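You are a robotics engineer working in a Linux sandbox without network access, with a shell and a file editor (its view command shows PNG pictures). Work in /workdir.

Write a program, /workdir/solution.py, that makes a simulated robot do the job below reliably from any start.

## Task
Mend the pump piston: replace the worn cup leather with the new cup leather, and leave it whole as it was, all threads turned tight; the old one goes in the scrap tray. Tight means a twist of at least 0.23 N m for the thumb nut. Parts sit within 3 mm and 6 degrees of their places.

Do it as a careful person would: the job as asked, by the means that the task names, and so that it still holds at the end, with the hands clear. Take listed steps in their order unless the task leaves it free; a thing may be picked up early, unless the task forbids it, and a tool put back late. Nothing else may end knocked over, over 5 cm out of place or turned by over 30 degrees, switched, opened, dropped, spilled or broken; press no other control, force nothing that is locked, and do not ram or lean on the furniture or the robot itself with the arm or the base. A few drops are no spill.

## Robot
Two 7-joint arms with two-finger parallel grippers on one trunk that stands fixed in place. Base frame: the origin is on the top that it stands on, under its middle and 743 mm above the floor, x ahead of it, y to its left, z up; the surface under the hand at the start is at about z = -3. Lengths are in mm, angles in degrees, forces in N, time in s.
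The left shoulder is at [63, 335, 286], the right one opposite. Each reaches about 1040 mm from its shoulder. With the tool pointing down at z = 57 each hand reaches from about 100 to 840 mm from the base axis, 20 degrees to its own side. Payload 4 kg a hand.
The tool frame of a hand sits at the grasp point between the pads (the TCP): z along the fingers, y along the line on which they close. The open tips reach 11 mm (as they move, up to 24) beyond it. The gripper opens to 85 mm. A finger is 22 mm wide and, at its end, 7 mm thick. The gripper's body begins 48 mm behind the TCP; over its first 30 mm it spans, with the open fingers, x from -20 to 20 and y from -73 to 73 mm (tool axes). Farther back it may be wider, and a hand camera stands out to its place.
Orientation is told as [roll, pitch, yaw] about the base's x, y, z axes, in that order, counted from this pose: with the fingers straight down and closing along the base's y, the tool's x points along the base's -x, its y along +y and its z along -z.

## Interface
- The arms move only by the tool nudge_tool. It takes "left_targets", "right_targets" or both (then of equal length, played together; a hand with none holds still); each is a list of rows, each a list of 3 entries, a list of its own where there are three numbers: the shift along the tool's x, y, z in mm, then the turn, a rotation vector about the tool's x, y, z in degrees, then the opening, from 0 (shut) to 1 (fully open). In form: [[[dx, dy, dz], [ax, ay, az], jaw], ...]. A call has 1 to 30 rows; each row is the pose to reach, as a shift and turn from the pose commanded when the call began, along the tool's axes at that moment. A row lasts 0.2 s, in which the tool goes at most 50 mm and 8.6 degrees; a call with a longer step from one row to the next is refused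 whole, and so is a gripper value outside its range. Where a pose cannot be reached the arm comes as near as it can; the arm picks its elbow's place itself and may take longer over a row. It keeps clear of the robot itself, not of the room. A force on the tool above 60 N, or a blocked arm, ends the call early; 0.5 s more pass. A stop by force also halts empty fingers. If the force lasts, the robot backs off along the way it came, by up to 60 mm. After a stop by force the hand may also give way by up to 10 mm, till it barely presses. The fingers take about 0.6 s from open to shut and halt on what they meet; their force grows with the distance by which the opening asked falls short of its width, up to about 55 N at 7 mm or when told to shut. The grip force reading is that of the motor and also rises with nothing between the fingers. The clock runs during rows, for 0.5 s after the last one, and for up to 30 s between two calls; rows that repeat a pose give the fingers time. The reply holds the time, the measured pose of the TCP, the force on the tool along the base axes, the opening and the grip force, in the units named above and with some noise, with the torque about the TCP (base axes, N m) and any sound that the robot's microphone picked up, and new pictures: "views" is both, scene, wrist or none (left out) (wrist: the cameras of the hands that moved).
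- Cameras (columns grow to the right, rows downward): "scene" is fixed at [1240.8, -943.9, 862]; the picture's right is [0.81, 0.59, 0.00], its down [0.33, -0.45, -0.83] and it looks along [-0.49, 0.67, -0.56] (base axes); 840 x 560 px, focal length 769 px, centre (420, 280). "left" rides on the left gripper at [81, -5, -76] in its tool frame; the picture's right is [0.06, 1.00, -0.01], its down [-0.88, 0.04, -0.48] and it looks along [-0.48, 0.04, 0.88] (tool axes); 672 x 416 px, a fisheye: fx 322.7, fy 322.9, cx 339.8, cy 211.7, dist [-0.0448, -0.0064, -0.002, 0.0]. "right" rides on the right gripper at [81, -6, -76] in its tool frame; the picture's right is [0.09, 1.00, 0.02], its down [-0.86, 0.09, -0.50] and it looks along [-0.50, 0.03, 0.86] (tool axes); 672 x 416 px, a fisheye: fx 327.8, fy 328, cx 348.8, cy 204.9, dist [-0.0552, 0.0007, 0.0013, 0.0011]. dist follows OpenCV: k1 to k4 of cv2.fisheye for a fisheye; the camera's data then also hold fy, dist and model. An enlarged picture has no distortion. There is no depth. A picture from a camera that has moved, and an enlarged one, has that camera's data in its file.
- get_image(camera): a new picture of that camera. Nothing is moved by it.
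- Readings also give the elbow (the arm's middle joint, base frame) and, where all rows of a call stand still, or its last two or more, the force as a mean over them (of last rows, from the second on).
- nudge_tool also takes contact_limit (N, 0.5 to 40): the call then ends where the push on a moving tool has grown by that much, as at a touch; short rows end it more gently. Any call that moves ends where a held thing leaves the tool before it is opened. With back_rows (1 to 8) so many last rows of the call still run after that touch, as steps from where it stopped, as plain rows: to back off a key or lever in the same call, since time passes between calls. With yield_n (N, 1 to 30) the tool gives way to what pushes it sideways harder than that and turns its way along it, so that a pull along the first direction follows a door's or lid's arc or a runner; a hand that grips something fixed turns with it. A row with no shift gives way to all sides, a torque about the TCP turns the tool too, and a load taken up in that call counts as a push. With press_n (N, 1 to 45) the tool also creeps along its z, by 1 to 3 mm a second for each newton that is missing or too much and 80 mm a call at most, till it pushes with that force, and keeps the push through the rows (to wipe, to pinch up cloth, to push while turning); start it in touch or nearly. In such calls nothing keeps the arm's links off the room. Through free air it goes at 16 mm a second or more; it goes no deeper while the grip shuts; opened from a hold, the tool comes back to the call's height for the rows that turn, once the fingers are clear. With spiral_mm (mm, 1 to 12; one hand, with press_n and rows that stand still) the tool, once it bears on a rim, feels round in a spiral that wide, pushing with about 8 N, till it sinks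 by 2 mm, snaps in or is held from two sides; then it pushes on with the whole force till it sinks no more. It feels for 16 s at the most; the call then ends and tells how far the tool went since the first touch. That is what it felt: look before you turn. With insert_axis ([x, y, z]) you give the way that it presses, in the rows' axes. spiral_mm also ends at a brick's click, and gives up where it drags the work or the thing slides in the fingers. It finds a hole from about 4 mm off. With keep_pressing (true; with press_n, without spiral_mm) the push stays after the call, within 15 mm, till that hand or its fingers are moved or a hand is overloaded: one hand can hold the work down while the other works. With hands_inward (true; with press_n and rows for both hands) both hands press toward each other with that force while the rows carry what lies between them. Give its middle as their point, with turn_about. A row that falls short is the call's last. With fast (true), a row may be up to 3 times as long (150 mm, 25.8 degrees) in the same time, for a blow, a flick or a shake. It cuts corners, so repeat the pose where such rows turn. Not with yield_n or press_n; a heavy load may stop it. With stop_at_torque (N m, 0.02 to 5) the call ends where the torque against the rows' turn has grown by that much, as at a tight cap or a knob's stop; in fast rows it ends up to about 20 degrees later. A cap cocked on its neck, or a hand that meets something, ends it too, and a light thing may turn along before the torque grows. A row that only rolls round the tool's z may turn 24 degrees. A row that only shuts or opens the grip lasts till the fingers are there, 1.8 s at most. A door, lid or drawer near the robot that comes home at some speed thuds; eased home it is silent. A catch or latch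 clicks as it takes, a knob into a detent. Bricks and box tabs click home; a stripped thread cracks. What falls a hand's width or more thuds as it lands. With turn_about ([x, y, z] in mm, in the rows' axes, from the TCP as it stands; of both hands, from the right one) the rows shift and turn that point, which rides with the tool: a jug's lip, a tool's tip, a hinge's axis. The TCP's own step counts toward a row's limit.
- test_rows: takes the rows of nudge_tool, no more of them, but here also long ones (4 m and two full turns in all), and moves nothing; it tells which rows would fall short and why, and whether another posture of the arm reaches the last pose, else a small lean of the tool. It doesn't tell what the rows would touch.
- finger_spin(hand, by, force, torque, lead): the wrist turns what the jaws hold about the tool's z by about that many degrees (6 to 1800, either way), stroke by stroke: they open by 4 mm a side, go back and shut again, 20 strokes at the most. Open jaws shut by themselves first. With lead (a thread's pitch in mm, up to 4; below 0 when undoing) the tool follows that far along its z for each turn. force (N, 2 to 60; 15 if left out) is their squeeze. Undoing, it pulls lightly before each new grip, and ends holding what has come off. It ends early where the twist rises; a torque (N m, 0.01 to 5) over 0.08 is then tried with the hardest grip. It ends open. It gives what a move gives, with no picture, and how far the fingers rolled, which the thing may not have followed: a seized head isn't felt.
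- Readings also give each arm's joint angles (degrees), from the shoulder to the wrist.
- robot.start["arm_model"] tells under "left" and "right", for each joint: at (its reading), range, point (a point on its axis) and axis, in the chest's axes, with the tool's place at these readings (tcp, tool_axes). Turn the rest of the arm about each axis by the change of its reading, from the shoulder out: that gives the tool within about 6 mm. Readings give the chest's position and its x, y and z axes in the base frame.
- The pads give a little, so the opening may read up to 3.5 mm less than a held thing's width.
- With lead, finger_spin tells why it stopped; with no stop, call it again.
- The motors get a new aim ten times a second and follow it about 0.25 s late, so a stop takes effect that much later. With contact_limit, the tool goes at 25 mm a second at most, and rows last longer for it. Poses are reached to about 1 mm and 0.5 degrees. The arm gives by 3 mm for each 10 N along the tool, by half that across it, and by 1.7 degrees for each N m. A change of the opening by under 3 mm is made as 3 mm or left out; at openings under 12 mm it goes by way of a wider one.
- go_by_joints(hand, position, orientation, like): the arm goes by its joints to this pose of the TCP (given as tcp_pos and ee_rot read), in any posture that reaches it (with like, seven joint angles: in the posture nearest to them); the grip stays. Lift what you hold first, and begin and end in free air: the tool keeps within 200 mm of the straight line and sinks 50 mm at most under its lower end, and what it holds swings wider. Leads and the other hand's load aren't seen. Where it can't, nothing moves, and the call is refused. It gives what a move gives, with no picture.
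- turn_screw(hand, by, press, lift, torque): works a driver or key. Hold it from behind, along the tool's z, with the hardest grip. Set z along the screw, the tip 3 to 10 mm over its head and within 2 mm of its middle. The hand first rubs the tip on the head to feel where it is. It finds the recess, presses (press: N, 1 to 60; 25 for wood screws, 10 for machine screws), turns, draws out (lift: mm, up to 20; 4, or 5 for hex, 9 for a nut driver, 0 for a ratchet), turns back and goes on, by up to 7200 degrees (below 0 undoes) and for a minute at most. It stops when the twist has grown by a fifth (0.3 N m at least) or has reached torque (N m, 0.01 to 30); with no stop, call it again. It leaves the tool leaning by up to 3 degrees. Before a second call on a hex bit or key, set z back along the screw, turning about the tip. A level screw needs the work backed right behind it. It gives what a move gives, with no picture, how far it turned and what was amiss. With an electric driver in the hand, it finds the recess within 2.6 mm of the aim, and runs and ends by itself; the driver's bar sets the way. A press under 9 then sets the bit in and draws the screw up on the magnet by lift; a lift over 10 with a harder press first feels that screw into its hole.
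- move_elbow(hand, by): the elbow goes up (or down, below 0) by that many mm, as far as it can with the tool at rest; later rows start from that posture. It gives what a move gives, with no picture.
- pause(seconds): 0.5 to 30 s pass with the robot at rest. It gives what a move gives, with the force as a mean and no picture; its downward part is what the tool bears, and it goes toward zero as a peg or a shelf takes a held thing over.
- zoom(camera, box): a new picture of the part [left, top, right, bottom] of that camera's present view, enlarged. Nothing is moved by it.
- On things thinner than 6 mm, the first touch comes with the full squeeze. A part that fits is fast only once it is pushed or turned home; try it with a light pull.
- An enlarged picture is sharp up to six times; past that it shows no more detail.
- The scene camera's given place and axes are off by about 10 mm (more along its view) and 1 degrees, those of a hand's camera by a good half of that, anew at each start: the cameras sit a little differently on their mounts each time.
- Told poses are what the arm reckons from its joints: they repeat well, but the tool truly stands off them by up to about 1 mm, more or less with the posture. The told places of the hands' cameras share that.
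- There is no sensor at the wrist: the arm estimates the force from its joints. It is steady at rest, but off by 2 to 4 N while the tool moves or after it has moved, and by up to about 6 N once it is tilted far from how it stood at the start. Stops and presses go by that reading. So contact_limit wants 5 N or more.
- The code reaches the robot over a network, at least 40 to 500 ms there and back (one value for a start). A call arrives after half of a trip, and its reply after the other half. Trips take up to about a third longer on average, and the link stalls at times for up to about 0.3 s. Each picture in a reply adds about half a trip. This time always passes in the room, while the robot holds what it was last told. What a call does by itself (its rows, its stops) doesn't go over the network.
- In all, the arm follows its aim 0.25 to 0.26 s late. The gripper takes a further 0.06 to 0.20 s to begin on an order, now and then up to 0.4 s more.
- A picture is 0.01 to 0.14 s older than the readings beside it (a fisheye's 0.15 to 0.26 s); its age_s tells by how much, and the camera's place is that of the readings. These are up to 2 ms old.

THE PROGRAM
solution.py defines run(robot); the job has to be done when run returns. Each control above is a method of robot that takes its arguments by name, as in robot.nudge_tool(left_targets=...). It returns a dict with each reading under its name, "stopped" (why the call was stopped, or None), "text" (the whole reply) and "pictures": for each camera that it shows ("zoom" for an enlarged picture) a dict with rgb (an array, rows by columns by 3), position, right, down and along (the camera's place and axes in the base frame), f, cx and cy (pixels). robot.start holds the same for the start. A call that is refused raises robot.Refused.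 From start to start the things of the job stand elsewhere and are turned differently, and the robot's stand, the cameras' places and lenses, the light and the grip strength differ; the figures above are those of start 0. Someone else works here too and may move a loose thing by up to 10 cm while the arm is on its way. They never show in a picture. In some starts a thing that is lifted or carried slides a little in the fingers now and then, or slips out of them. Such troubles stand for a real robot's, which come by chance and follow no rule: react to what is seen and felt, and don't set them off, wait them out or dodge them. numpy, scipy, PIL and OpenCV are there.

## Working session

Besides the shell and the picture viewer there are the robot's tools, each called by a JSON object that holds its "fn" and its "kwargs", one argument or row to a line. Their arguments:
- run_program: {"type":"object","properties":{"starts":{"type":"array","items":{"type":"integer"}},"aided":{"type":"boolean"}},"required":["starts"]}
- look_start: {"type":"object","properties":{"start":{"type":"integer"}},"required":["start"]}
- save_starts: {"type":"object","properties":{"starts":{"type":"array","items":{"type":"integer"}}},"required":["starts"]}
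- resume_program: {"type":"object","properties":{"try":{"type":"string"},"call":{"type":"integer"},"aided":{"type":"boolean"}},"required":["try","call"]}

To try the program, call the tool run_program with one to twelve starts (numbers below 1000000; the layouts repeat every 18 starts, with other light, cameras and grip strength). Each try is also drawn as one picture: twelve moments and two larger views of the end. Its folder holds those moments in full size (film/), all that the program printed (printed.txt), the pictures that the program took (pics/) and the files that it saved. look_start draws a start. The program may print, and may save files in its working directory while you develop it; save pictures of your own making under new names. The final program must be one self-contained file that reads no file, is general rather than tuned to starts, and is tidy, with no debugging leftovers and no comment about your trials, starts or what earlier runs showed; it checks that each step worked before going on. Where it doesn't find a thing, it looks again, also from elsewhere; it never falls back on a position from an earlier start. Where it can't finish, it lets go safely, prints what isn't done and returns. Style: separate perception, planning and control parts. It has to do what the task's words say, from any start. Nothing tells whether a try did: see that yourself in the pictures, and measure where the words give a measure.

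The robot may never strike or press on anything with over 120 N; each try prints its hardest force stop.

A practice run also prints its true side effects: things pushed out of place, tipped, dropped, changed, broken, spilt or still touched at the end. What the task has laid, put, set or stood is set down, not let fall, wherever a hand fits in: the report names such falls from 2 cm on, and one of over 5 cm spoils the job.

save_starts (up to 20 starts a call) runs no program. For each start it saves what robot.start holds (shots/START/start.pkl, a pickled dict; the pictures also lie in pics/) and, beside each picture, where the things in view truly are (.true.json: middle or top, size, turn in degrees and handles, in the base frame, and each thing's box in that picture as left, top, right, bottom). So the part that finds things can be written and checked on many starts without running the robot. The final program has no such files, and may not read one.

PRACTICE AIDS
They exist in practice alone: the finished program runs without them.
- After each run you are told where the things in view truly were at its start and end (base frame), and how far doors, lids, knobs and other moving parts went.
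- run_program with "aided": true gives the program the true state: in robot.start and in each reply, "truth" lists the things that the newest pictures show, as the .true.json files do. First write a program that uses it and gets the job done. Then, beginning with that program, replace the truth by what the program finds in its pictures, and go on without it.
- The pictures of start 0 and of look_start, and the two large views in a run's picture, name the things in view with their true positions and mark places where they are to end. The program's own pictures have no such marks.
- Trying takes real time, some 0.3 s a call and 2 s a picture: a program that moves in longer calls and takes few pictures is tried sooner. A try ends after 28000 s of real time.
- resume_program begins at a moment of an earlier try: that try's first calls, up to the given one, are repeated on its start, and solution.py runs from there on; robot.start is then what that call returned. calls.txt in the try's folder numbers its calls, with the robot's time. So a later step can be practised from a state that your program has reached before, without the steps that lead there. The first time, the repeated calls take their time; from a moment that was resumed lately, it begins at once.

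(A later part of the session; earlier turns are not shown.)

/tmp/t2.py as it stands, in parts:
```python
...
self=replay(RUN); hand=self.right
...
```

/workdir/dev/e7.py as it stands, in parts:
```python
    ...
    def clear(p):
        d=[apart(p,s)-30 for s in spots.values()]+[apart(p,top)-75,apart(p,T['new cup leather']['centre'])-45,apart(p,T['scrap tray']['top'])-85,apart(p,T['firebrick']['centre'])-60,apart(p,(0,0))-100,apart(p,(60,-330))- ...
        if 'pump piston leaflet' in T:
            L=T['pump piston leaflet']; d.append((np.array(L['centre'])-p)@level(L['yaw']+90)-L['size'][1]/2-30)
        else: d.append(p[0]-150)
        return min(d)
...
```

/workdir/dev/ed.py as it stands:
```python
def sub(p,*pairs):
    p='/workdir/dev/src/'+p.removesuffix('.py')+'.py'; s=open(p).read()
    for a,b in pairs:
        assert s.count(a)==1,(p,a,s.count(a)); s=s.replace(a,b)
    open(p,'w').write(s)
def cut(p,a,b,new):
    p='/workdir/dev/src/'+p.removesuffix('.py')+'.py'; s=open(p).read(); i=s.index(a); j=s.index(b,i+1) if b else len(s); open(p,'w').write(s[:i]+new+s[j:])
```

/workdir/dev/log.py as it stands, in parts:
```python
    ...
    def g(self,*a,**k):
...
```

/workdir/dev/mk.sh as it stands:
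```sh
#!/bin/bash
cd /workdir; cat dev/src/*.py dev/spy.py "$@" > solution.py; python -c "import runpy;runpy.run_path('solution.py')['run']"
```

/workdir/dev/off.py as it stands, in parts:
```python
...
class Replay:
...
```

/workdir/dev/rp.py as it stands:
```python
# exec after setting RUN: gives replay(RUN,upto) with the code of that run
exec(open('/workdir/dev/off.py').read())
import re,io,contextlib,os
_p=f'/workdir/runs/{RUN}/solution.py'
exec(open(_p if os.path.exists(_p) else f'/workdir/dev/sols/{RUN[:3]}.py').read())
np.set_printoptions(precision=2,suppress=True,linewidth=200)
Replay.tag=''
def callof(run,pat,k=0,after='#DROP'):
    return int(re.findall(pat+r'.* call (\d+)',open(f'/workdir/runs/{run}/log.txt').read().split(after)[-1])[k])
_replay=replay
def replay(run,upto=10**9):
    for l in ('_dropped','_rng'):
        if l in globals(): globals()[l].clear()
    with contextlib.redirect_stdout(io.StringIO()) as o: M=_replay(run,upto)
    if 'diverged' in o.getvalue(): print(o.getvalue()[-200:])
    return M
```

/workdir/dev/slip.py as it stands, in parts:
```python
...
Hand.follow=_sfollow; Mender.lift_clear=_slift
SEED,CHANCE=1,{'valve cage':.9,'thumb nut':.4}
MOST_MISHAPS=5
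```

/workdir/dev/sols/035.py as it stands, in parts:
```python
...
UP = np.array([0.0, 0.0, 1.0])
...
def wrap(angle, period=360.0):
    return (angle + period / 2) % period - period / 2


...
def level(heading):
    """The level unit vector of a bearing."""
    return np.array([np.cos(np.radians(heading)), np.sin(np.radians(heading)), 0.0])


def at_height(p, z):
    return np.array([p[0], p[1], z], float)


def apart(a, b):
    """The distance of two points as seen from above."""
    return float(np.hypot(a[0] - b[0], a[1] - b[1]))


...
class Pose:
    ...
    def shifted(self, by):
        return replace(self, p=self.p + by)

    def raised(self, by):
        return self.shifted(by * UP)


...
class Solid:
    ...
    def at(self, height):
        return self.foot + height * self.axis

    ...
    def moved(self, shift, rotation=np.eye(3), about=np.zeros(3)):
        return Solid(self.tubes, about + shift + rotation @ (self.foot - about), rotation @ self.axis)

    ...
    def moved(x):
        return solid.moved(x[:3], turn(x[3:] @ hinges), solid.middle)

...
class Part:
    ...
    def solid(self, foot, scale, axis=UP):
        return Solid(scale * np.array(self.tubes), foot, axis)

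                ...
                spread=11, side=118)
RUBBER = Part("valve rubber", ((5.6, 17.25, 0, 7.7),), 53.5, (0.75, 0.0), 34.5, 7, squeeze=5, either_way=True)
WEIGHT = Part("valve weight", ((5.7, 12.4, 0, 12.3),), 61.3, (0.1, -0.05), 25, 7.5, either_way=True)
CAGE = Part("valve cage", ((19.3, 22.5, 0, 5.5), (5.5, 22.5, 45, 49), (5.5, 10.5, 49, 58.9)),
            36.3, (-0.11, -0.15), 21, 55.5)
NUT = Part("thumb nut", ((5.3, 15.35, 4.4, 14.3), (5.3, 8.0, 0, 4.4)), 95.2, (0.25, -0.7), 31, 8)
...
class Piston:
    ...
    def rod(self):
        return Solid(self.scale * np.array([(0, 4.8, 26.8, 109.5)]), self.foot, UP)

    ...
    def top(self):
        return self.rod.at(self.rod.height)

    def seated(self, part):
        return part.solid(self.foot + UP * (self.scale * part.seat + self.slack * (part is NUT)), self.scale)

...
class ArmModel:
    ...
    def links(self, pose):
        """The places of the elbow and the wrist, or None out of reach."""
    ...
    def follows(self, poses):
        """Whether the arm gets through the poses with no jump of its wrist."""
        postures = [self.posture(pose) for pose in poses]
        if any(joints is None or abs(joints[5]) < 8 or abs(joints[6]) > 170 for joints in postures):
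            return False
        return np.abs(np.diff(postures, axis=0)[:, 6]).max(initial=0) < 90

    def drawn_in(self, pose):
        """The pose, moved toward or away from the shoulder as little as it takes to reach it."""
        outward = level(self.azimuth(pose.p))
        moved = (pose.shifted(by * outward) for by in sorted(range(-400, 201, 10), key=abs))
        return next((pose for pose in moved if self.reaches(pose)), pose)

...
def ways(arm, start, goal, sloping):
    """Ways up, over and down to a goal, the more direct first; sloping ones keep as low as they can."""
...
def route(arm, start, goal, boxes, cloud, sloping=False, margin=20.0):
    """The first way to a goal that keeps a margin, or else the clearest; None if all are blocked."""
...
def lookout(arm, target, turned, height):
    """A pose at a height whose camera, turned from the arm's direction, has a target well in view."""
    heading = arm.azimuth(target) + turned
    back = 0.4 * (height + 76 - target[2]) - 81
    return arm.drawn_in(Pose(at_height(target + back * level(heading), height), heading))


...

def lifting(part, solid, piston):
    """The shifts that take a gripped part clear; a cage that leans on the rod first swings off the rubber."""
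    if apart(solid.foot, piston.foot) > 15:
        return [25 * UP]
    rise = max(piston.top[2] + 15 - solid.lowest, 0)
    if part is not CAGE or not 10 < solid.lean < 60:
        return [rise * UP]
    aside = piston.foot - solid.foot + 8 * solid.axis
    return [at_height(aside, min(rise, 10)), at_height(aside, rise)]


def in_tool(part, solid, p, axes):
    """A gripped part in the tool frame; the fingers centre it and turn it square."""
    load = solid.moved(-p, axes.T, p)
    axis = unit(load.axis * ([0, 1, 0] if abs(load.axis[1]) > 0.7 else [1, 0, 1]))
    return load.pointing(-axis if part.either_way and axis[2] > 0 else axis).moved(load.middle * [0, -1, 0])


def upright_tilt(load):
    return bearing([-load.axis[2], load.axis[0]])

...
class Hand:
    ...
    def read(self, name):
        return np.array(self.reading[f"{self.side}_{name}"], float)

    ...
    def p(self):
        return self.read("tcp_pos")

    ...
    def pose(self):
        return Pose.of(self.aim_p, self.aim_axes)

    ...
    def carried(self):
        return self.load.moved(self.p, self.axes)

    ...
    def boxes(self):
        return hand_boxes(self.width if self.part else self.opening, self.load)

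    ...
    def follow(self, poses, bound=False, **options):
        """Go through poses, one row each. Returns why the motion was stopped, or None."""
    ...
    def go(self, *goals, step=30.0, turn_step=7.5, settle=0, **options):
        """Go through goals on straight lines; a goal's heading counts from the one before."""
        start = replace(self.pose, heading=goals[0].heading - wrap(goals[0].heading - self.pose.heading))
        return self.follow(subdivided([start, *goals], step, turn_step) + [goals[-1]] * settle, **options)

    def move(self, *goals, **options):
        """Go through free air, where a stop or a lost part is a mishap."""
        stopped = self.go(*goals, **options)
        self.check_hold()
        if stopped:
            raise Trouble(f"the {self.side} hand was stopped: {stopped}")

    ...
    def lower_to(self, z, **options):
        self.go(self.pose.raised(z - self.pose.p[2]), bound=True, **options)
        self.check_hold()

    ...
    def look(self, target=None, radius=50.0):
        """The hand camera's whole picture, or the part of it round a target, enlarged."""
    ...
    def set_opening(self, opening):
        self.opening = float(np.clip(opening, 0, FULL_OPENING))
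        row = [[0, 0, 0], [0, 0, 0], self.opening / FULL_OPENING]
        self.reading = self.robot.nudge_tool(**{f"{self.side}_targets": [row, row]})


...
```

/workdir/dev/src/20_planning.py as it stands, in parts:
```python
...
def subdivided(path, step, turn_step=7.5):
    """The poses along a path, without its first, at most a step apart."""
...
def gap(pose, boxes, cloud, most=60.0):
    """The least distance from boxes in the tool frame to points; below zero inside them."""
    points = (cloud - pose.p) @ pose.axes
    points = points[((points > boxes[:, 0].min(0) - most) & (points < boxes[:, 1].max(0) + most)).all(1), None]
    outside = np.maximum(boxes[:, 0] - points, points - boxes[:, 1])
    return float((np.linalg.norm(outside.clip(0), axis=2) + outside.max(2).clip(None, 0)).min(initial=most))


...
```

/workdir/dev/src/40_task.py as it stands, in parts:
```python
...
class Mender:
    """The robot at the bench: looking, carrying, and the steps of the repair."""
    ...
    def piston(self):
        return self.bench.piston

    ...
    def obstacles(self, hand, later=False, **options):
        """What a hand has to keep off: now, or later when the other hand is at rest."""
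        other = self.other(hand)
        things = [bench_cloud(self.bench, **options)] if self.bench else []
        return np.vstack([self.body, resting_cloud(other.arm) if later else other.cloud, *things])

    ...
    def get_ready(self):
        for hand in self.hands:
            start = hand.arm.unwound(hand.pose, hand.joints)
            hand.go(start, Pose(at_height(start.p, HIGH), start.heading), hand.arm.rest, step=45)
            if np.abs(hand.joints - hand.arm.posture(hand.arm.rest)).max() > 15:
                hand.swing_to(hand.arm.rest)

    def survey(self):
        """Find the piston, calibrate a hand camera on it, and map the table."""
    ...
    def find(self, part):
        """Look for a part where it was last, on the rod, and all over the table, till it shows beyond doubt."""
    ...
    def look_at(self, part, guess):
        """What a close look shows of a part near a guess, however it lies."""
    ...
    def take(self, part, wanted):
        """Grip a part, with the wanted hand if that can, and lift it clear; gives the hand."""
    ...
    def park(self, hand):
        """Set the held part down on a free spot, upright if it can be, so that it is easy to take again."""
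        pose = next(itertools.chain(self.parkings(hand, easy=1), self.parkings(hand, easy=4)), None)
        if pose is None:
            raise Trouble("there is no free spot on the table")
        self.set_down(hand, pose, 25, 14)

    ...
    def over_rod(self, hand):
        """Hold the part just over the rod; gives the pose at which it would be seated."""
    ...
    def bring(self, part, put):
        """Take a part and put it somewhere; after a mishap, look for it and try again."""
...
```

```bash
cd /workdir && python - <<'E'
exec(open('dev/ed.py').read())
cut('22_grips','def lifting(','def in_tool(','''def lifting(part, solid, piston):
    """The shifts that take a gripped part clear.

    A cage that leans on the rod swings off the rubber as it rises. Once its roof is over the rod
    it goes round in a small circle, so that the rod strips the rubber off if that is wedged in it.
    """
    if apart(solid.foot, piston.foot) > 15:
        return [25 * UP]
    rise = max(piston.top[2] + 15 - solid.lowest, 0)
    free = piston.top[2] + 7 - solid.at(solid.tubes[1 % len(solid.tubes), 2])[2]
    if part is not CAGE or free < 0 or solid.lean > 60:
        return [rise * UP]
    if solid.lean > 10:
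        aside = piston.foot - solid.foot + 8 * solid.axis
        return [at_height(aside, 10), at_height(aside, rise)]
    circle = [free * UP + 5.5 * level(angle) for angle in range(0, 540, 30)]
    return [free * UP, *circle, free * UP, rise * UP]


''')
E
cat > dev/cagetest.py <<'E'


def _mend(self):
    self.get_ready(); self.survey(); self.bring(NUT,self.park); T=self.robot.T; c0=np.array(T['valve cage']['centre'],float)
    hand=self.take(CAGE,self.main); g=np.random.default_rng(int(self.piston.foot[0]*10)); hand.look(hand.carried.foot,60)
    z0=T['valve rubber']['centre'][2]; seated=self.piston.seated(CAGE); stuck=0
    for k in range(22):
        hand.move(hand.pose.shifted(at_height(seated.foot,self.piston.table+g.uniform(80,105))-hand.carried.foot+g.uniform(.3,1.3)*level(g.uniform(0,360))),settle=1)
        hand.set_opening(34); hand.part=hand.load=None; hand.move(hand.pose.raised(10)); hand.look(seated.middle,60)
        d=np.array(T['valve cage']['centre'])-c0; tilt=T['valve cage']['tilt']
        if tilt>6: self.mishaps=1; self.bench.places.pop(CAGE,None); s=self.look_at(CAGE,CAGE.solid(self.piston.rod.middle,self.scale)); self.bench.places[CAGE]=s.solid; print('#T askew ev %.2f'%s.evidence,s.solid.lean)
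        else: self.bench.places[CAGE]=seated.moved(d*[.5,.5,1])
        hand=self.take(CAGE,self.main); hand.look(hand.carried.foot,60); dz=T['valve rubber']['centre'][2]-z0
        print('#T' if d[2]>3 or dz>2 else '#U',k,d,'tilt',tilt,'rubber %.0f'%dz)
        stuck=stuck+1 if dz>5 else 0
        if stuck>1: break
        if hand.carried.lean>3: self.park(hand); self.mishaps=0; self.find(CAGE); hand=self.take(CAGE,self.main); self.over_rod(hand)
Mender.mend=_mend
E
dev/mk.sh dev/log.py dev/cagetest.py; python - <<'E'
RUN='035_start50'; exec(open('/workdir/dev/rp.py').read())
import sys
M=Mender(Replay(RUN,348)); _w=Mender.way_to; W=[]
def w(self,hand,goal): r=_w(self,hand,goal); W.append((hand.pose,r,hand.boxes,self.obstacles(hand))); return r
Mender.way_to=w; M=replay(RUN,348); a,r,b,c=W[-1]
P=lambda *x: sys.stdout.write(' '.join(map(str,x))+'\n')
P(a,r)
for q in subdivided([replace(a,heading=r[0].heading-wrap(r[0].heading-a.heading)),*r],45,8.4)[:10]: P(q.p.round(),round(q.heading),round(gap(q,b,c),1))
P(b.round().tolist())
E
sed -n '/^def hand_boxes/,/^def cloud_of/p;/^def gap/,$p' dev/src/20_planning.py
```

```text
Pose(p=array([489.01,  79.32,  43.58]), heading=70.04020432415517, tilt=39.956293498420784) [Pose(p=array([489.01,  79.32,  43.58]), heading=np.float64(70.04020432415517), tilt=39.956293498420784), Pose(p=array([489.01,  79.32,  43.58]), heading=np.float64(70.04020432415517), tilt=np.float64(39.956293498420784)), Pose(p=array([493.09,  56.23,  43.58]), heading=np.float64(76.28517878363577), tilt=np.float64(39.94926217907596)), Pose(p=array([496.1 ,  33.34,  43.58]), heading=np.float64(82.53015324311637), tilt=np.float64(39.94223085973114)), Pose(p=array([498.08,  10.7 ,  48.07]), heading=np.float64(88.77512770259698), tilt=np.float64(39.935199540386314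)), Pose(p=array([498.56,  -0.48,  70.34]), heading=np.float64(91.89761493233728), tilt=np.float64(39.931683880713905)), Pose(p=array([499.04, -11.66,  92.61]), heading=np.float64(95.02010216207758), tilt=np.float64(39.92816822104149)), Pose(p=array([499.02, -22.68, 114.58]), heading=np.float64(98.14258939181788), tilt=np.float64(39.92465256136907)), Pose(p=array([499.  , -33.69, 136.54]), heading=np.float64(101.26507662155818), tilt=np.float64(39.92113690169666)), Pose(p=array([497.98, -55.35, 154.49]), heading=np.float64(107.51005108103878), tilt=np.float64(39.91410558235184)), Pose(p=array([496.02, -76.6 , 154.49]), heading=np.float64(113.75502554051938), tilt=np.float64(39.90707426300702)), Pose(p=array([493.14, -97.4 , 154.49]), heading=np.float64(119.99999999999999), tilt=np.float64(39.90004294366219)), Pose(p=array([493.14, -97.4 , 154.49]), heading=np.float64(119.99999999999999), tilt=np.float64(39.90004294366219)), Pose(p=array([493.14, -97.4 , 154.49]), heading=np.float64(119.99999999999999), tilt=39.90004294366219)]
[489.  79.  44.] 70 13.7
[489.  79.  44.] 70 13.7
[493.  56.  44.] 76 6.0
[496.  33.  44.] 83 6.9
[498.  11.  48.] 89 -7.4
[499.  -0.  70.] 92 -9.3
[499. -12.  93.] 95 -2.0
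[499. -23. 115.] 98 22.4
[499. -34. 137.] 101 21.2
[498. -55. 154.] 108 14.6
[[[-11.0, 27.0, -18.0], [11.0, 34.0, 20.0]], [[-8.0, 34.0, -18.0], [8.0, 40.0, 14.0]], [[-14.0, 28.0, -34.0], [14.0, 59.0, -17.0]], [[-14.0, 20.0, -84.0], [14.0, 69.0, -34.0]], [[-11.0, -34.0, -18.0], [11.0, -27.0, 20.0]], [[-8.0, -40.0, -18.0], [8.0, -34.0, 14.0]], [[-14.0, -59.0, -34.0], [14.0, -28.0, -17.0]], [[-14.0, -69.0, -84.0], [14.0, -20.0, -34.0]], [[-20.0, -42.0, -90.0], [20.0, 42.0, -48.0]], [[-40.0, -40.0, -260.0], [40.0, 40.0, -88.0]], [[38.0, -16.0, -110.0], [95.0, 16.0, -70.0]], [[-58.0, -20.0, -112.0], [-35.0, 20.0, -70.0]], [[35.0, -48.0, -152.0], [82.0, 48.0, -126.0]], [[-48.0, -48.0, -355.0], [48.0, 48.0, -260.0]], [[-33.0, -30.0, -11.0], [23.0, 30.0, 39.0]]]
def hand_boxes(opening, load=None):
    """The hand and its wrist, and a load given in the tool frame, as boxes."""
    boxes = [finger_boxes(opening), BODY_BOXES]
    if load is not None:
        points = cloud_of(load)
        boxes.append([(points.min(0), points.max(0))])
    return np.vstack(boxes)


def gap(pose, boxes, cloud, most=60.0):
def gap(pose, boxes, cloud, most=60.0):
    """The least distance from boxes in the tool frame to points; below zero inside them."""
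    """The least distance from boxes in the tool frame to points; below zero inside them."""
    points = (cloud - pose.p) @ pose.axes
    points = (cloud - pose.p) @ pose.axes
    points = points[((points > boxes[:, 0].min(0) - most) & (points < boxes[:, 1].max(0) + most)).all(1), None]
    points = points[((points > boxes[:, 0].min(0) - most) & (points < boxes[:, 1].max(0) + most)).all(1), None]
    outside = np.maximum(boxes[:, 0] - points, points - boxes[:, 1])
    outside = np.maximum(boxes[:, 0] - points, points - boxes[:, 1])
    return float((np.linalg.norm(outside.clip(0), axis=2) + outside.max(2).clip(None, 0)).min(initial=most))
    return float((np.linalg.norm(outside.clip(0), axis=2) + outside.max(2).clip(None, 0)).min(initial=most))




def ways(arm, start, goal, sloping):
def ways(arm, start, goal, sloping):
    """Ways up, over and down to a goal, the more direct first; sloping ones keep as low as they can."""
    """Ways up, over and down to a goal, the more direct first; sloping ones keep as low as they can."""
    lower, upper = sorted((start, goal), key=lambda end: end.p[2])
    lower, upper = sorted((start, goal), key=lambda end: end.p[2])
    low, high = min(lower.p[2], HIGH), min(upper.p[2], HIGH)
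    low, high = min(lower.p[2], HIGH), min(upper.p[2], HIGH)
    for z in [*np.arange(high, HIGH + 25, 25), *np.arange(high - 40, low, -40)]:
    for z in [*np.arange(high, HIGH + 25, 25), *np.arange(high - 40, low, -40)]:
        tops = [replace(end, p=at_height(end.p, z)) for end in (start, goal)]
        tops = [replace(end, p=at_height(end.p, z)) for end in (start, goal)]
        over = arm.arc(*tops)
        over = arm.arc(*tops)
        for level_part in (55, 95) if sloping and z == high else ():
        for level_part in (55, 95) if sloping and z == high else ():
            yield [pose.raised(-np.clip(2 * (apart(pose.p, upper.p) - level_part), 0, z - low)) for pose in over]
            yield [pose.raised(-np.clip(2 * (apart(pose.p, upper.p) - level_part), 0, z - low)) for pose in over]
        yield over
        yield over
        if z < high:
        if z < high:
            yield arm.arc(*(end.raised(max(z - end.p[2], 0)) for end in (start, goal)))
            yield arm.arc(*(end.raised(max(z - end.p[2], 0)) for end in (start, goal)))
        if max(abs(start.tilt), abs(goal.tilt)) > 5:
        if max(abs(start.tilt), abs(goal.tilt)) > 5:
            upright = arm.arc(*(replace(top, tilt=0) for top in tops))
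            upright = arm.arc(*(replace(top, tilt=0) for top in tops))
            yield [tops[0], *upright, tops[1]]
            yield [tops[0], *upright, tops[1]]
            yield upright
            yield upright




def route(arm, start, goal, boxes, cloud, sloping=False, margin=20.0):
def route(arm, start, goal, boxes, cloud, sloping=False, margin=20.0):
    """The first way to a goal that keeps a margin, or else the clearest; None if all are blocked."""
    """The first way to a goal that keeps a margin, or else the clearest; None if all are blocked."""
    wanted = min(margin, *(room - 0.25 * abs(room) for room in (gap(start, boxes, cloud), gap(goal, boxes, cloud))))
    wanted = min(margin, *(room - 0.25 * abs(room) for room in (gap(start, boxes, cloud), gap(goal, boxes, cloud))))
    clearest, best = min(wanted, 0), None
    clearest, best = min(wanted, 0), None
    low = min(start.p[2], goal.p[2]) + 30
    low = min(start.p[2], goal.p[2]) + 30
    for way in ways(arm, start, goal, sloping):
    for way in ways(arm, start, goal, sloping):
        way = [pose if pose.p[2] < low and arm.links(pose) else arm.drawn_in(pose)
        way = [pose if pose.p[2] < low and arm.links(pose) else arm.drawn_in(pose)
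               for pose in subdivided([start, *way, goal], 30.0, 15.0)]
               for pose in subdivided([start, *way, goal], 30.0, 15.0)]
        room = min(gap(pose, boxes, cloud, margin) for pose in way) if arm.follows(way) else -np.inf
        room = min(gap(pose, boxes, cloud, margin) for pose in way) if arm.follows(way) else -np.inf
        if room > clearest:
        if room > clearest:
            clearest, best = room, [start, *way, goal]
            clearest, best = room, [start, *way, goal]
        if room >= wanted:
        if room >= wanted:
            break
            break
    return best
    return best




def lookout(arm, target, turned, height):
def lookout(arm, target, turned, height):
    """A pose at a height whose camera, turned from the arm's direction, has a target well in view."""
    """A pose at a height whose camera, turned from the arm's direction, has a target well in view."""
    heading = arm.azimuth(target) + turned
    heading = arm.azimuth(target) + turned
    back = 0.4 * (height + 76 - target[2]) - 81
    back = 0.4 * (height + 76 - target[2]) - 81
    return arm.drawn_in(Pose(at_height(target + back * level(heading), height), heading))
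    return arm.drawn_in(Pose(at_height(target + back * level(heading), height), heading))
```

{"fn": "run_program", "kwargs": {
  "starts": [44,48,101],
  "aided": true
}}

```text
start 44: the program ran to its end; ended at 432 s after 168 calls; force stops 0; side effects: piston cage is still touched; picture: runs/036_start44/film.png
truly, at the start (base frame, mm): new cup leather middle [652.0, -162.0, 1.0], turned -54.0 degrees; brass follower middle [566.0, -57.0, 36.0], turned 1.0 degrees; valve rubber middle [566.0, -57.0, 52.0], turned 1.0 degrees; valve weight middle [566.0, -57.0, 62.0], turned 1.0 degrees; valve cage middle [566.0, -57.0, 60.0], turned 1.0 degrees; thumb nut middle [566.0, -57.0, 98.0], turned 148.0 degrees; worn cup leather middle [566.0, -57.0, 28.0], turned 1.0 degrees; scrap tray top [845.0, -15.0, -4.0], turned 9.0 degrees; pump piston leaflet middle [457.0, 180.0, 121.0], turned 11.0 degrees; firebrick middle [399.0, -280.0, 3.0], turned 23.0 degrees
truly, at the end (base frame, mm): new cup leather middle [652.0, -162.0, 1.0], turned -54.0 degrees; brass follower middle [566.0, -58.0, 36.0], turned 0.0 degrees; valve rubber middle [566.0, -57.0, 52.0], turned -31.0 degrees; valve weight middle [566.0, -57.0, 62.0], turned -32.0 degrees; valve cage middle [580.0, -41.0, 103.0], turned 33.0 degrees; thumb nut middle [543.0, -181.0, 0.0], turned 89.0 degrees; worn cup leather middle [566.0, -58.0, 28.0], turned 1.0 degrees; scrap tray top [845.0, -15.0, -4.0], turned 9.0 degrees; pump piston leaflet middle [457.0, 180.0, 121.0], turned 11.0 degrees; scrap tray middle [845.0, -15.0, 6.0], turned 9.0 degrees; firebrick middle [399.0, -280.0, 3.0], turned 23.0 degrees
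File "solution.py", line 1483, in travel
    hand.move(*way, step=45, turn_step=8.4, settle=1)
    ~~~~~~~~~^^^^^^^^^^^^^^^^^^^^^^^^^^^^^^^^^^^^^^^^
  File "solution.py", line 1350, in move
    raise Trouble(f"the {self.side} hand was stopped: {stopped}")
<run_path>.Trouble: the right hand was stopped: stopped in row 11 (right hand): the arm was blocked; the commanded pose is now the measured one

start 48: the program ran to its end; ended at 318 s after 152 calls; force stops 0; side effects: piston cage is still touched; picture: runs/036_start48/film.png
truly, at the start (base frame, mm): new cup leather middle [633.0, -147.0, 8.0], turned -161.0 degrees; brass follower middle [583.0, -35.0, 44.0], turned 4.0 degrees; valve rubber middle [583.0, -35.0, 60.0], turned 4.0 degrees; valve weight middle [583.0, -35.0, 70.0], turned 4.0 degrees; valve cage middle [583.0, -35.0, 68.0], turned 4.0 degrees; thumb nut middle [583.0, -35.0, 107.0], turned 169.0 degrees; worn cup leather middle [583.0, -35.0, 36.0], turned 4.0 degrees; scrap tray top [896.0, 29.0, 4.0], turned -10.0 degrees; pump piston leaflet middle [391.0, 187.0, 129.0], turned 14.0 degrees; firebrick middle [386.0, -284.0, 11.0], turned -14.0 degrees
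truly, at the end (base frame, mm): new cup leather middle [633.0, -147.0, 8.0], turned -161.0 degrees; brass follower middle [583.0, -35.0, 44.0], turned 4.0 degrees; valve rubber middle [582.0, -36.0, 134.0], turned 9.0 degrees; valve weight middle [582.0, -36.0, 144.0], turned 13.0 degrees; valve cage middle [582.0, -35.0, 159.0], turned 16.0 degrees; thumb nut middle [436.0, -10.0, 7.0], turned -134.0 degrees; worn cup leather middle [583.0, -35.0, 36.0], turned 4.0 degrees; scrap tray top [896.0, 29.0, 4.0], turned -10.0 degrees; pump piston leaflet middle [391.0, 187.0, 129.0], turned 14.0 degrees; firebrick middle [386.0, -284.0, 11.0], turned -14.0 degrees; scrap tray middle [896.0, 29.0, 13.0], turned -10.0 degrees

start 101: the program ran to its end; ended at 268 s after 128 calls; force stops 0; side effects: none; picture: runs/036_start101/film.png
truly, at the start (base frame, mm): new cup leather middle [430.0, -105.0, -1.0], turned 87.0 degrees; brass follower middle [464.0, -9.0, 32.0], turned 6.0 degrees; valve rubber middle [464.0, -9.0, 47.0], turned 6.0 degrees; valve weight middle [464.0, -9.0, 57.0], turned 6.0 degrees; valve cage middle [464.0, -9.0, 55.0], turned 6.0 degrees; thumb nut middle [464.0, -9.0, 92.0], turned 68.0 degrees; worn cup leather middle [464.0, -9.0, 25.0], turned 6.0 degrees; scrap tray top [736.0, 32.0, -5.0], turned 13.0 degrees; pump piston leaflet middle [424.0, 297.0, 117.0], turned 19.0 degrees; firebrick middle [301.0, -171.0, 2.0], turned -7.0 degrees
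truly, at the end (base frame, mm): new cup leather middle [430.0, -105.0, -1.0], turned 87.0 degrees; brass follower middle [464.0, -10.0, 32.0], turned 6.0 degrees; valve rubber middle [464.0, -9.0, 47.0], turned 3.0 degrees; valve weight middle [464.0, -9.0, 57.0], turned 4.0 degrees; valve cage middle [464.0, -9.0, 74.0], turned -3.0 degrees; thumb nut middle [485.0, 103.0, -2.0], turned 13.0 degrees; worn cup leather middle [464.0, -9.0, 25.0], turned 6.0 degrees; scrap tray top [736.0, 32.0, -5.0], turned 13.0 degrees; firebrick middle [301.0, -171.0, 2.0], turned -7.0 degrees; pump piston leaflet middle [424.0, 297.0, 117.0], turned 19.0 degrees; scrap tray middle [736.0, 32.0, 3.0], turned 13.0 degrees; tallow crock middle [750.0, 436.0, 21.0], turned -8.0 degrees
clear
    hand.move(*map(hand.pose.shifted, shifts), step=8, settle=1)
    ~~~~~~~~~^^^^^^^^^^^^^^^^^^^^^^^^^^^^^^^^^^^^^^^^^^^^^^^^^^^
  File "solution.py", line 1348, in move
    self.check_hold()
    ~~~~~~~~~~~~~~~^^
  File "solution.py", line 1354, in check_hold
    raise Trouble(f"the {self.part.name} slipped out of the fingers")
<run_path>.Trouble: the valve cage slipped out of the fingers
```

```bash
cd /workdir && for r in runs/036*; do echo == $r $(grep -c '^#U' $r/log.txt); grep '^#T' $r/log.txt | cut -c4-100 | sed 's/  */ /g'; done
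```

```text
== runs/036_start101 0
0 [ 0. 0. 21.] tilt 2 rubber 64
== runs/036_start44 1
askew ev 0.74 35.08166048811876
0 [ 3. 14. 8.] tilt 36 rubber 0
askew ev 0.38 107.78038267804756
2 [-3. 26. 12.] tilt 54 rubber 18
== runs/036_start48 1
1 [ 0. 0. 20.] tilt 0 rubber 71
2 [ 0. 0. 17.] tilt 2 rubber 74
```

```bash
cd /workdir && python - <<'E'
exec(open('dev/ed.py').read())
cut('22_grips','def lifting(','def in_tool(','''def lifting(part, solid, piston):
    """The shifts that take a gripped part clear; a cage that leans on the rod first swings off the rubber."""
    if apart(solid.foot, piston.foot) > 15:
        return [25 * UP]
    rise = max(piston.top[2] + 15 - solid.lowest, 0)
    if part is not CAGE or not 10 < solid.lean < 70:
        return [rise * UP]
    aside = piston.foot - solid.foot + 8 * solid.axis
    return [at_height(aside, min(rise, 10)), at_height(aside, rise)]


''')
sub('20_planning',("""        boxes.append([(points.min(0), points.max(0))])""","""        boxes.append([(piece.min(0), piece.max(0)) for piece in np.array_split(points[points[:, 0].argsort()], 4)])"""))
cut('20_planning','def route(','def lookout(','''def route(arm, start, goal, boxes, cloud, sloping=False, margin=20.0):
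    """The first way to a goal that keeps a margin, or else the clearest; None if all are blocked.

    Near an end that has less room than the margin, less is asked for.
    """
    ends = [(end.p, room - 0.25 * abs(room)) for end in (start, goal) for room in [gap(end, boxes, cloud)]]
    least_lack, best = np.inf, None
    low = min(start.p[2], goal.p[2]) + 30
    for way in ways(arm, start, goal, sloping):
        way = [pose if pose.p[2] < low and arm.links(pose) else arm.drawn_in(pose)
               for pose in subdivided([start, *way, goal], 30.0, 15.0)]
        if not arm.follows(way):
            continue
        rooms = np.array([gap(pose, boxes, cloud, margin) for pose in way])
        wanted = np.array([min(margin, *(room + 0.15 * apart(pose.p, p) for p, room in ends)) for pose in way])
        if (rooms > wanted.clip(None, 0)).all() and (wanted - rooms).max() < least_lack:
            least_lack, best = (wanted - rooms).max(), [start, *way, goal]
        if least_lack <= 0:
            break
    return best


''')
E
cat > dev/cagetest.py <<'E'


def _mend(self):
    self.get_ready(); self.survey(); self.bring(NUT,self.park); T=self.robot.T; c0=np.array(T['valve cage']['centre'],float)
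    hand=self.take(CAGE,self.main); g=np.random.default_rng(int(self.piston.foot[0]*10)+1); hand.look(hand.carried.foot,60)
    z0=T['valve rubber']['centre'][2]; seated=self.piston.seated(CAGE); stuck=0; load=hand.load
    P0=hand.pose.shifted(seated.foot-hand.carried.foot); seat=P0.p[2]; yaw=lambda:round(wrap(T['valve cage']['yaw']-T['valve rubber']['yaw'],90))
    for k in range(30):
        if not stuck:
            hand.move(P0.shifted(g.uniform(33,45)*self.scale*UP+g.uniform(.3,1.1)*level(g.uniform(0,360))),settle=1)
            hand.set_opening(34); hand.part=hand.load=None; hand.move(hand.pose.raised(10)); hand.look(seated.middle,60)
            d=np.array(T['valve cage']['centre'])-c0; tilt=T['valve cage']['tilt']
            if tilt>8: print('#T askew',tilt); break
            hand.go(P0.shifted(d*[.5,.5,1]),step=8,settle=1); hand.set_opening(0); hand.part,hand.load=CAGE,load
        b=[]
        if d[2]>3 or stuck:
            hand.lower_to(seat-3,step=2.5,contact_limit=8); b.append(round(hand.p[2]-seat))
            for n in (6,12,20,30):
                if b[-1]<3: break
                H=hand.pose; hand.follow(subdivided([H,replace(H,heading=H.heading+16),replace(H,heading=H.heading-16),H],30,8),press_n=n); b.append(round(hand.p[2]-seat))
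        hand.move(P0.raised(hand.p[2]-seat+2),P0.raised(40),step=8); hand.look(hand.carried.foot,60); dz=T['valve rubber']['centre'][2]-z0
        print('#T' if b or dz>2 else '#U',k,d[2],b,'rubber %.0f'%dz,'yaw',yaw())
        stuck=stuck+1 if dz>5 else 0
        if stuck>2: break
Mender.mend=_mend
E
dev/mk.sh dev/log.py dev/cagetest.py
```

```text
(no output)
```

{"fn": "run_program", "kwargs": {
  "starts": [44,48,101],
  "aided": true
}}

```text
start 44: the program ran to its end; ended at 280 s after 130 calls; force stops 0; side effects: none; picture: runs/037_start44/film.png
truly, at the start (base frame, mm): new cup leather middle [652.0, -162.0, 1.0], turned -54.0 degrees; brass follower middle [566.0, -57.0, 36.0], turned 1.0 degrees; valve rubber middle [566.0, -57.0, 52.0], turned 1.0 degrees; valve weight middle [566.0, -57.0, 62.0], turned 1.0 degrees; valve cage middle [566.0, -57.0, 60.0], turned 1.0 degrees; thumb nut middle [566.0, -57.0, 98.0], turned 148.0 degrees; worn cup leather middle [566.0, -57.0, 28.0], turned 1.0 degrees; scrap tray top [845.0, -15.0, -4.0], turned 9.0 degrees; pump piston leaflet middle [457.0, 180.0, 121.0], turned 11.0 degrees; firebrick middle [399.0, -280.0, 3.0], turned 23.0 degrees
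truly, at the end (base frame, mm): new cup leather middle [652.0, -162.0, 1.0], turned -54.0 degrees; brass follower middle [565.0, -57.0, 36.0], turned 0.0 degrees; valve rubber middle [566.0, -58.0, 52.0], turned -3.0 degrees; valve weight middle [567.0, -57.0, 62.0], turned -6.0 degrees; valve cage middle [576.0, -68.0, 68.0], turned -54.0 degrees; thumb nut middle [522.0, -175.0, 0.0], turned 93.0 degrees; worn cup leather middle [565.0, -58.0, 28.0], turned 0.0 degrees; scrap tray top [845.0, -15.0, -4.0], turned 9.0 degrees; pump piston leaflet middle [457.0, 180.0, 121.0], turned 11.0 degrees; firebrick middle [399.0, -280.0, 3.0], turned 23.0 degrees; scrap tray middle [845.0, -15.0, 6.0], turned 9.0 degrees

start 48: the program ran to its end; ended at 296 s after 144 calls; force stops 0; side effects: piston cage is still touched; picture: runs/037_start48/film.png
truly, at the start (base frame, mm): new cup leather middle [633.0, -147.0, 8.0], turned -161.0 degrees; brass follower middle [583.0, -35.0, 44.0], turned 4.0 degrees; valve rubber middle [583.0, -35.0, 60.0], turned 4.0 degrees; valve weight middle [583.0, -35.0, 70.0], turned 4.0 degrees; valve cage middle [583.0, -35.0, 68.0], turned 4.0 degrees; thumb nut middle [583.0, -35.0, 107.0], turned 169.0 degrees; worn cup leather middle [583.0, -35.0, 36.0], turned 4.0 degrees; scrap tray top [896.0, 29.0, 4.0], turned -10.0 degrees; pump piston leaflet middle [391.0, 187.0, 129.0], turned 14.0 degrees; firebrick middle [386.0, -284.0, 11.0], turned -14.0 degrees
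truly, at the end (base frame, mm): new cup leather middle [633.0, -147.0, 8.0], turned -161.0 degrees; brass follower middle [583.0, -35.0, 44.0], turned 6.0 degrees; valve rubber middle [582.0, -35.0, 87.0], turned 6.0 degrees; valve weight middle [582.0, -35.0, 97.0], turned 6.0 degrees; valve cage middle [582.0, -35.0, 109.0], turned 17.0 degrees; thumb nut middle [724.0, -86.0, 7.0], turned -133.0 degrees; worn cup leather middle [583.0, -35.0, 36.0], turned 6.0 degrees; scrap tray top [896.0, 29.0, 4.0], turned -10.0 degrees; pump piston leaflet middle [391.0, 187.0, 129.0], turned 14.0 degrees; firebrick middle [386.0, -284.0, 11.0], turned -14.0 degrees; scrap tray middle [896.0, 29.0, 13.0], turned -10.0 degrees

start 101: the program ran to its end; ended at 441 s after 224 calls; force stops 0; side effects: piston body is still touched; piston cage is still touched; picture: runs/037_start101/film.png
truly, at the start (base frame, mm): new cup leather middle [430.0, -105.0, -1.0], turned 87.0 degrees; brass follower middle [464.0, -9.0, 32.0], turned 6.0 degrees; valve rubber middle [464.0, -9.0, 47.0], turned 6.0 degrees; valve weight middle [464.0, -9.0, 57.0], turned 6.0 degrees; valve cage middle [464.0, -9.0, 55.0], turned 6.0 degrees; thumb nut middle [464.0, -9.0, 92.0], turned 68.0 degrees; worn cup leather middle [464.0, -9.0, 25.0], turned 6.0 degrees; scrap tray top [736.0, 32.0, -5.0], turned 13.0 degrees; pump piston leaflet middle [424.0, 297.0, 117.0], turned 19.0 degrees; firebrick middle [301.0, -171.0, 2.0], turned -7.0 degrees
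truly, at the end (base frame, mm): new cup leather middle [430.0, -105.0, -1.0], turned 87.0 degrees; brass follower middle [464.0, -9.0, 32.0], turned -39.0 degrees; valve rubber middle [465.0, -9.0, 47.0], turned 3.0 degrees; valve weight middle [464.0, -10.0, 57.0], turned 11.0 degrees; valve cage middle [466.0, -8.0, 59.0], turned 31.0 degrees; thumb nut middle [484.0, 103.0, -2.0], turned 61.0 degrees; worn cup leather middle [465.0, -9.0, 25.0], turned 6.0 degrees; scrap tray top [736.0, 32.0, -5.0], turned 13.0 degrees; firebrick middle [301.0, -171.0, 2.0], turned -7.0 degrees; scrap tray middle [736.0, 32.0, 3.0], turned 13.0 degrees; pump piston leaflet middle [424.0, 297.0, 117.0], turned 19.0 degrees; tallow crock middle [750.0, 436.0, 21.0], turned -8.0 degrees
nut: nut! | ; hand.look(hand.carried.foot,60); dz=T['valve rubber']['centre'][2]-z0
    ~~~~~~~~~^^^^^^^^^^^^^^^^^^^^^^^^^^^^^^^^^^^^^^^^^^^^^^^^^^
  File "solution.py", line 1346, in move
    self.check_hold()
    ~~~~~~~~~~~~~~~^^
  File "solution.py", line 1352, in check_hold
    raise Trouble(f"the {self.part.name} slipped out of the fingers")
<run_path>.Trouble: the valve cage slipped out of the fingers
```

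```bash
cd /workdir && for r in runs/037*; do echo == $r $(grep -c '^#U' $r/log.txt); grep '^#T' $r/log.txt | cut -c4-100 | sed 's/  */ /g'; done
```

```text
== runs/037_start101 2
1 24.0 [23, 23, 18, 2] rubber 4 yaw 0
2 22.0 [21, 20, 16, 1] rubber 0 yaw -9
3 14.0 [1] rubber 26 yaw -9
4 14.0 [1] rubber 0 yaw -10
5 22.0 [21, 21, 16, 0] rubber 5 yaw -5
7 18.0 [18, 18, 13, 0] rubber 0 yaw 29
== runs/037_start44 0
0 28.0 [25, 5, 0] rubber 0 yaw -8
1 6.0 [6, 1] rubber 0 yaw -12
askew 35
== runs/037_start48 1
1 17.0 [1] rubber 23 yaw 14
2 17.0 [16, 3, 0] rubber 18 yaw 11
3 17.0 [1] rubber 27 yaw 11
```

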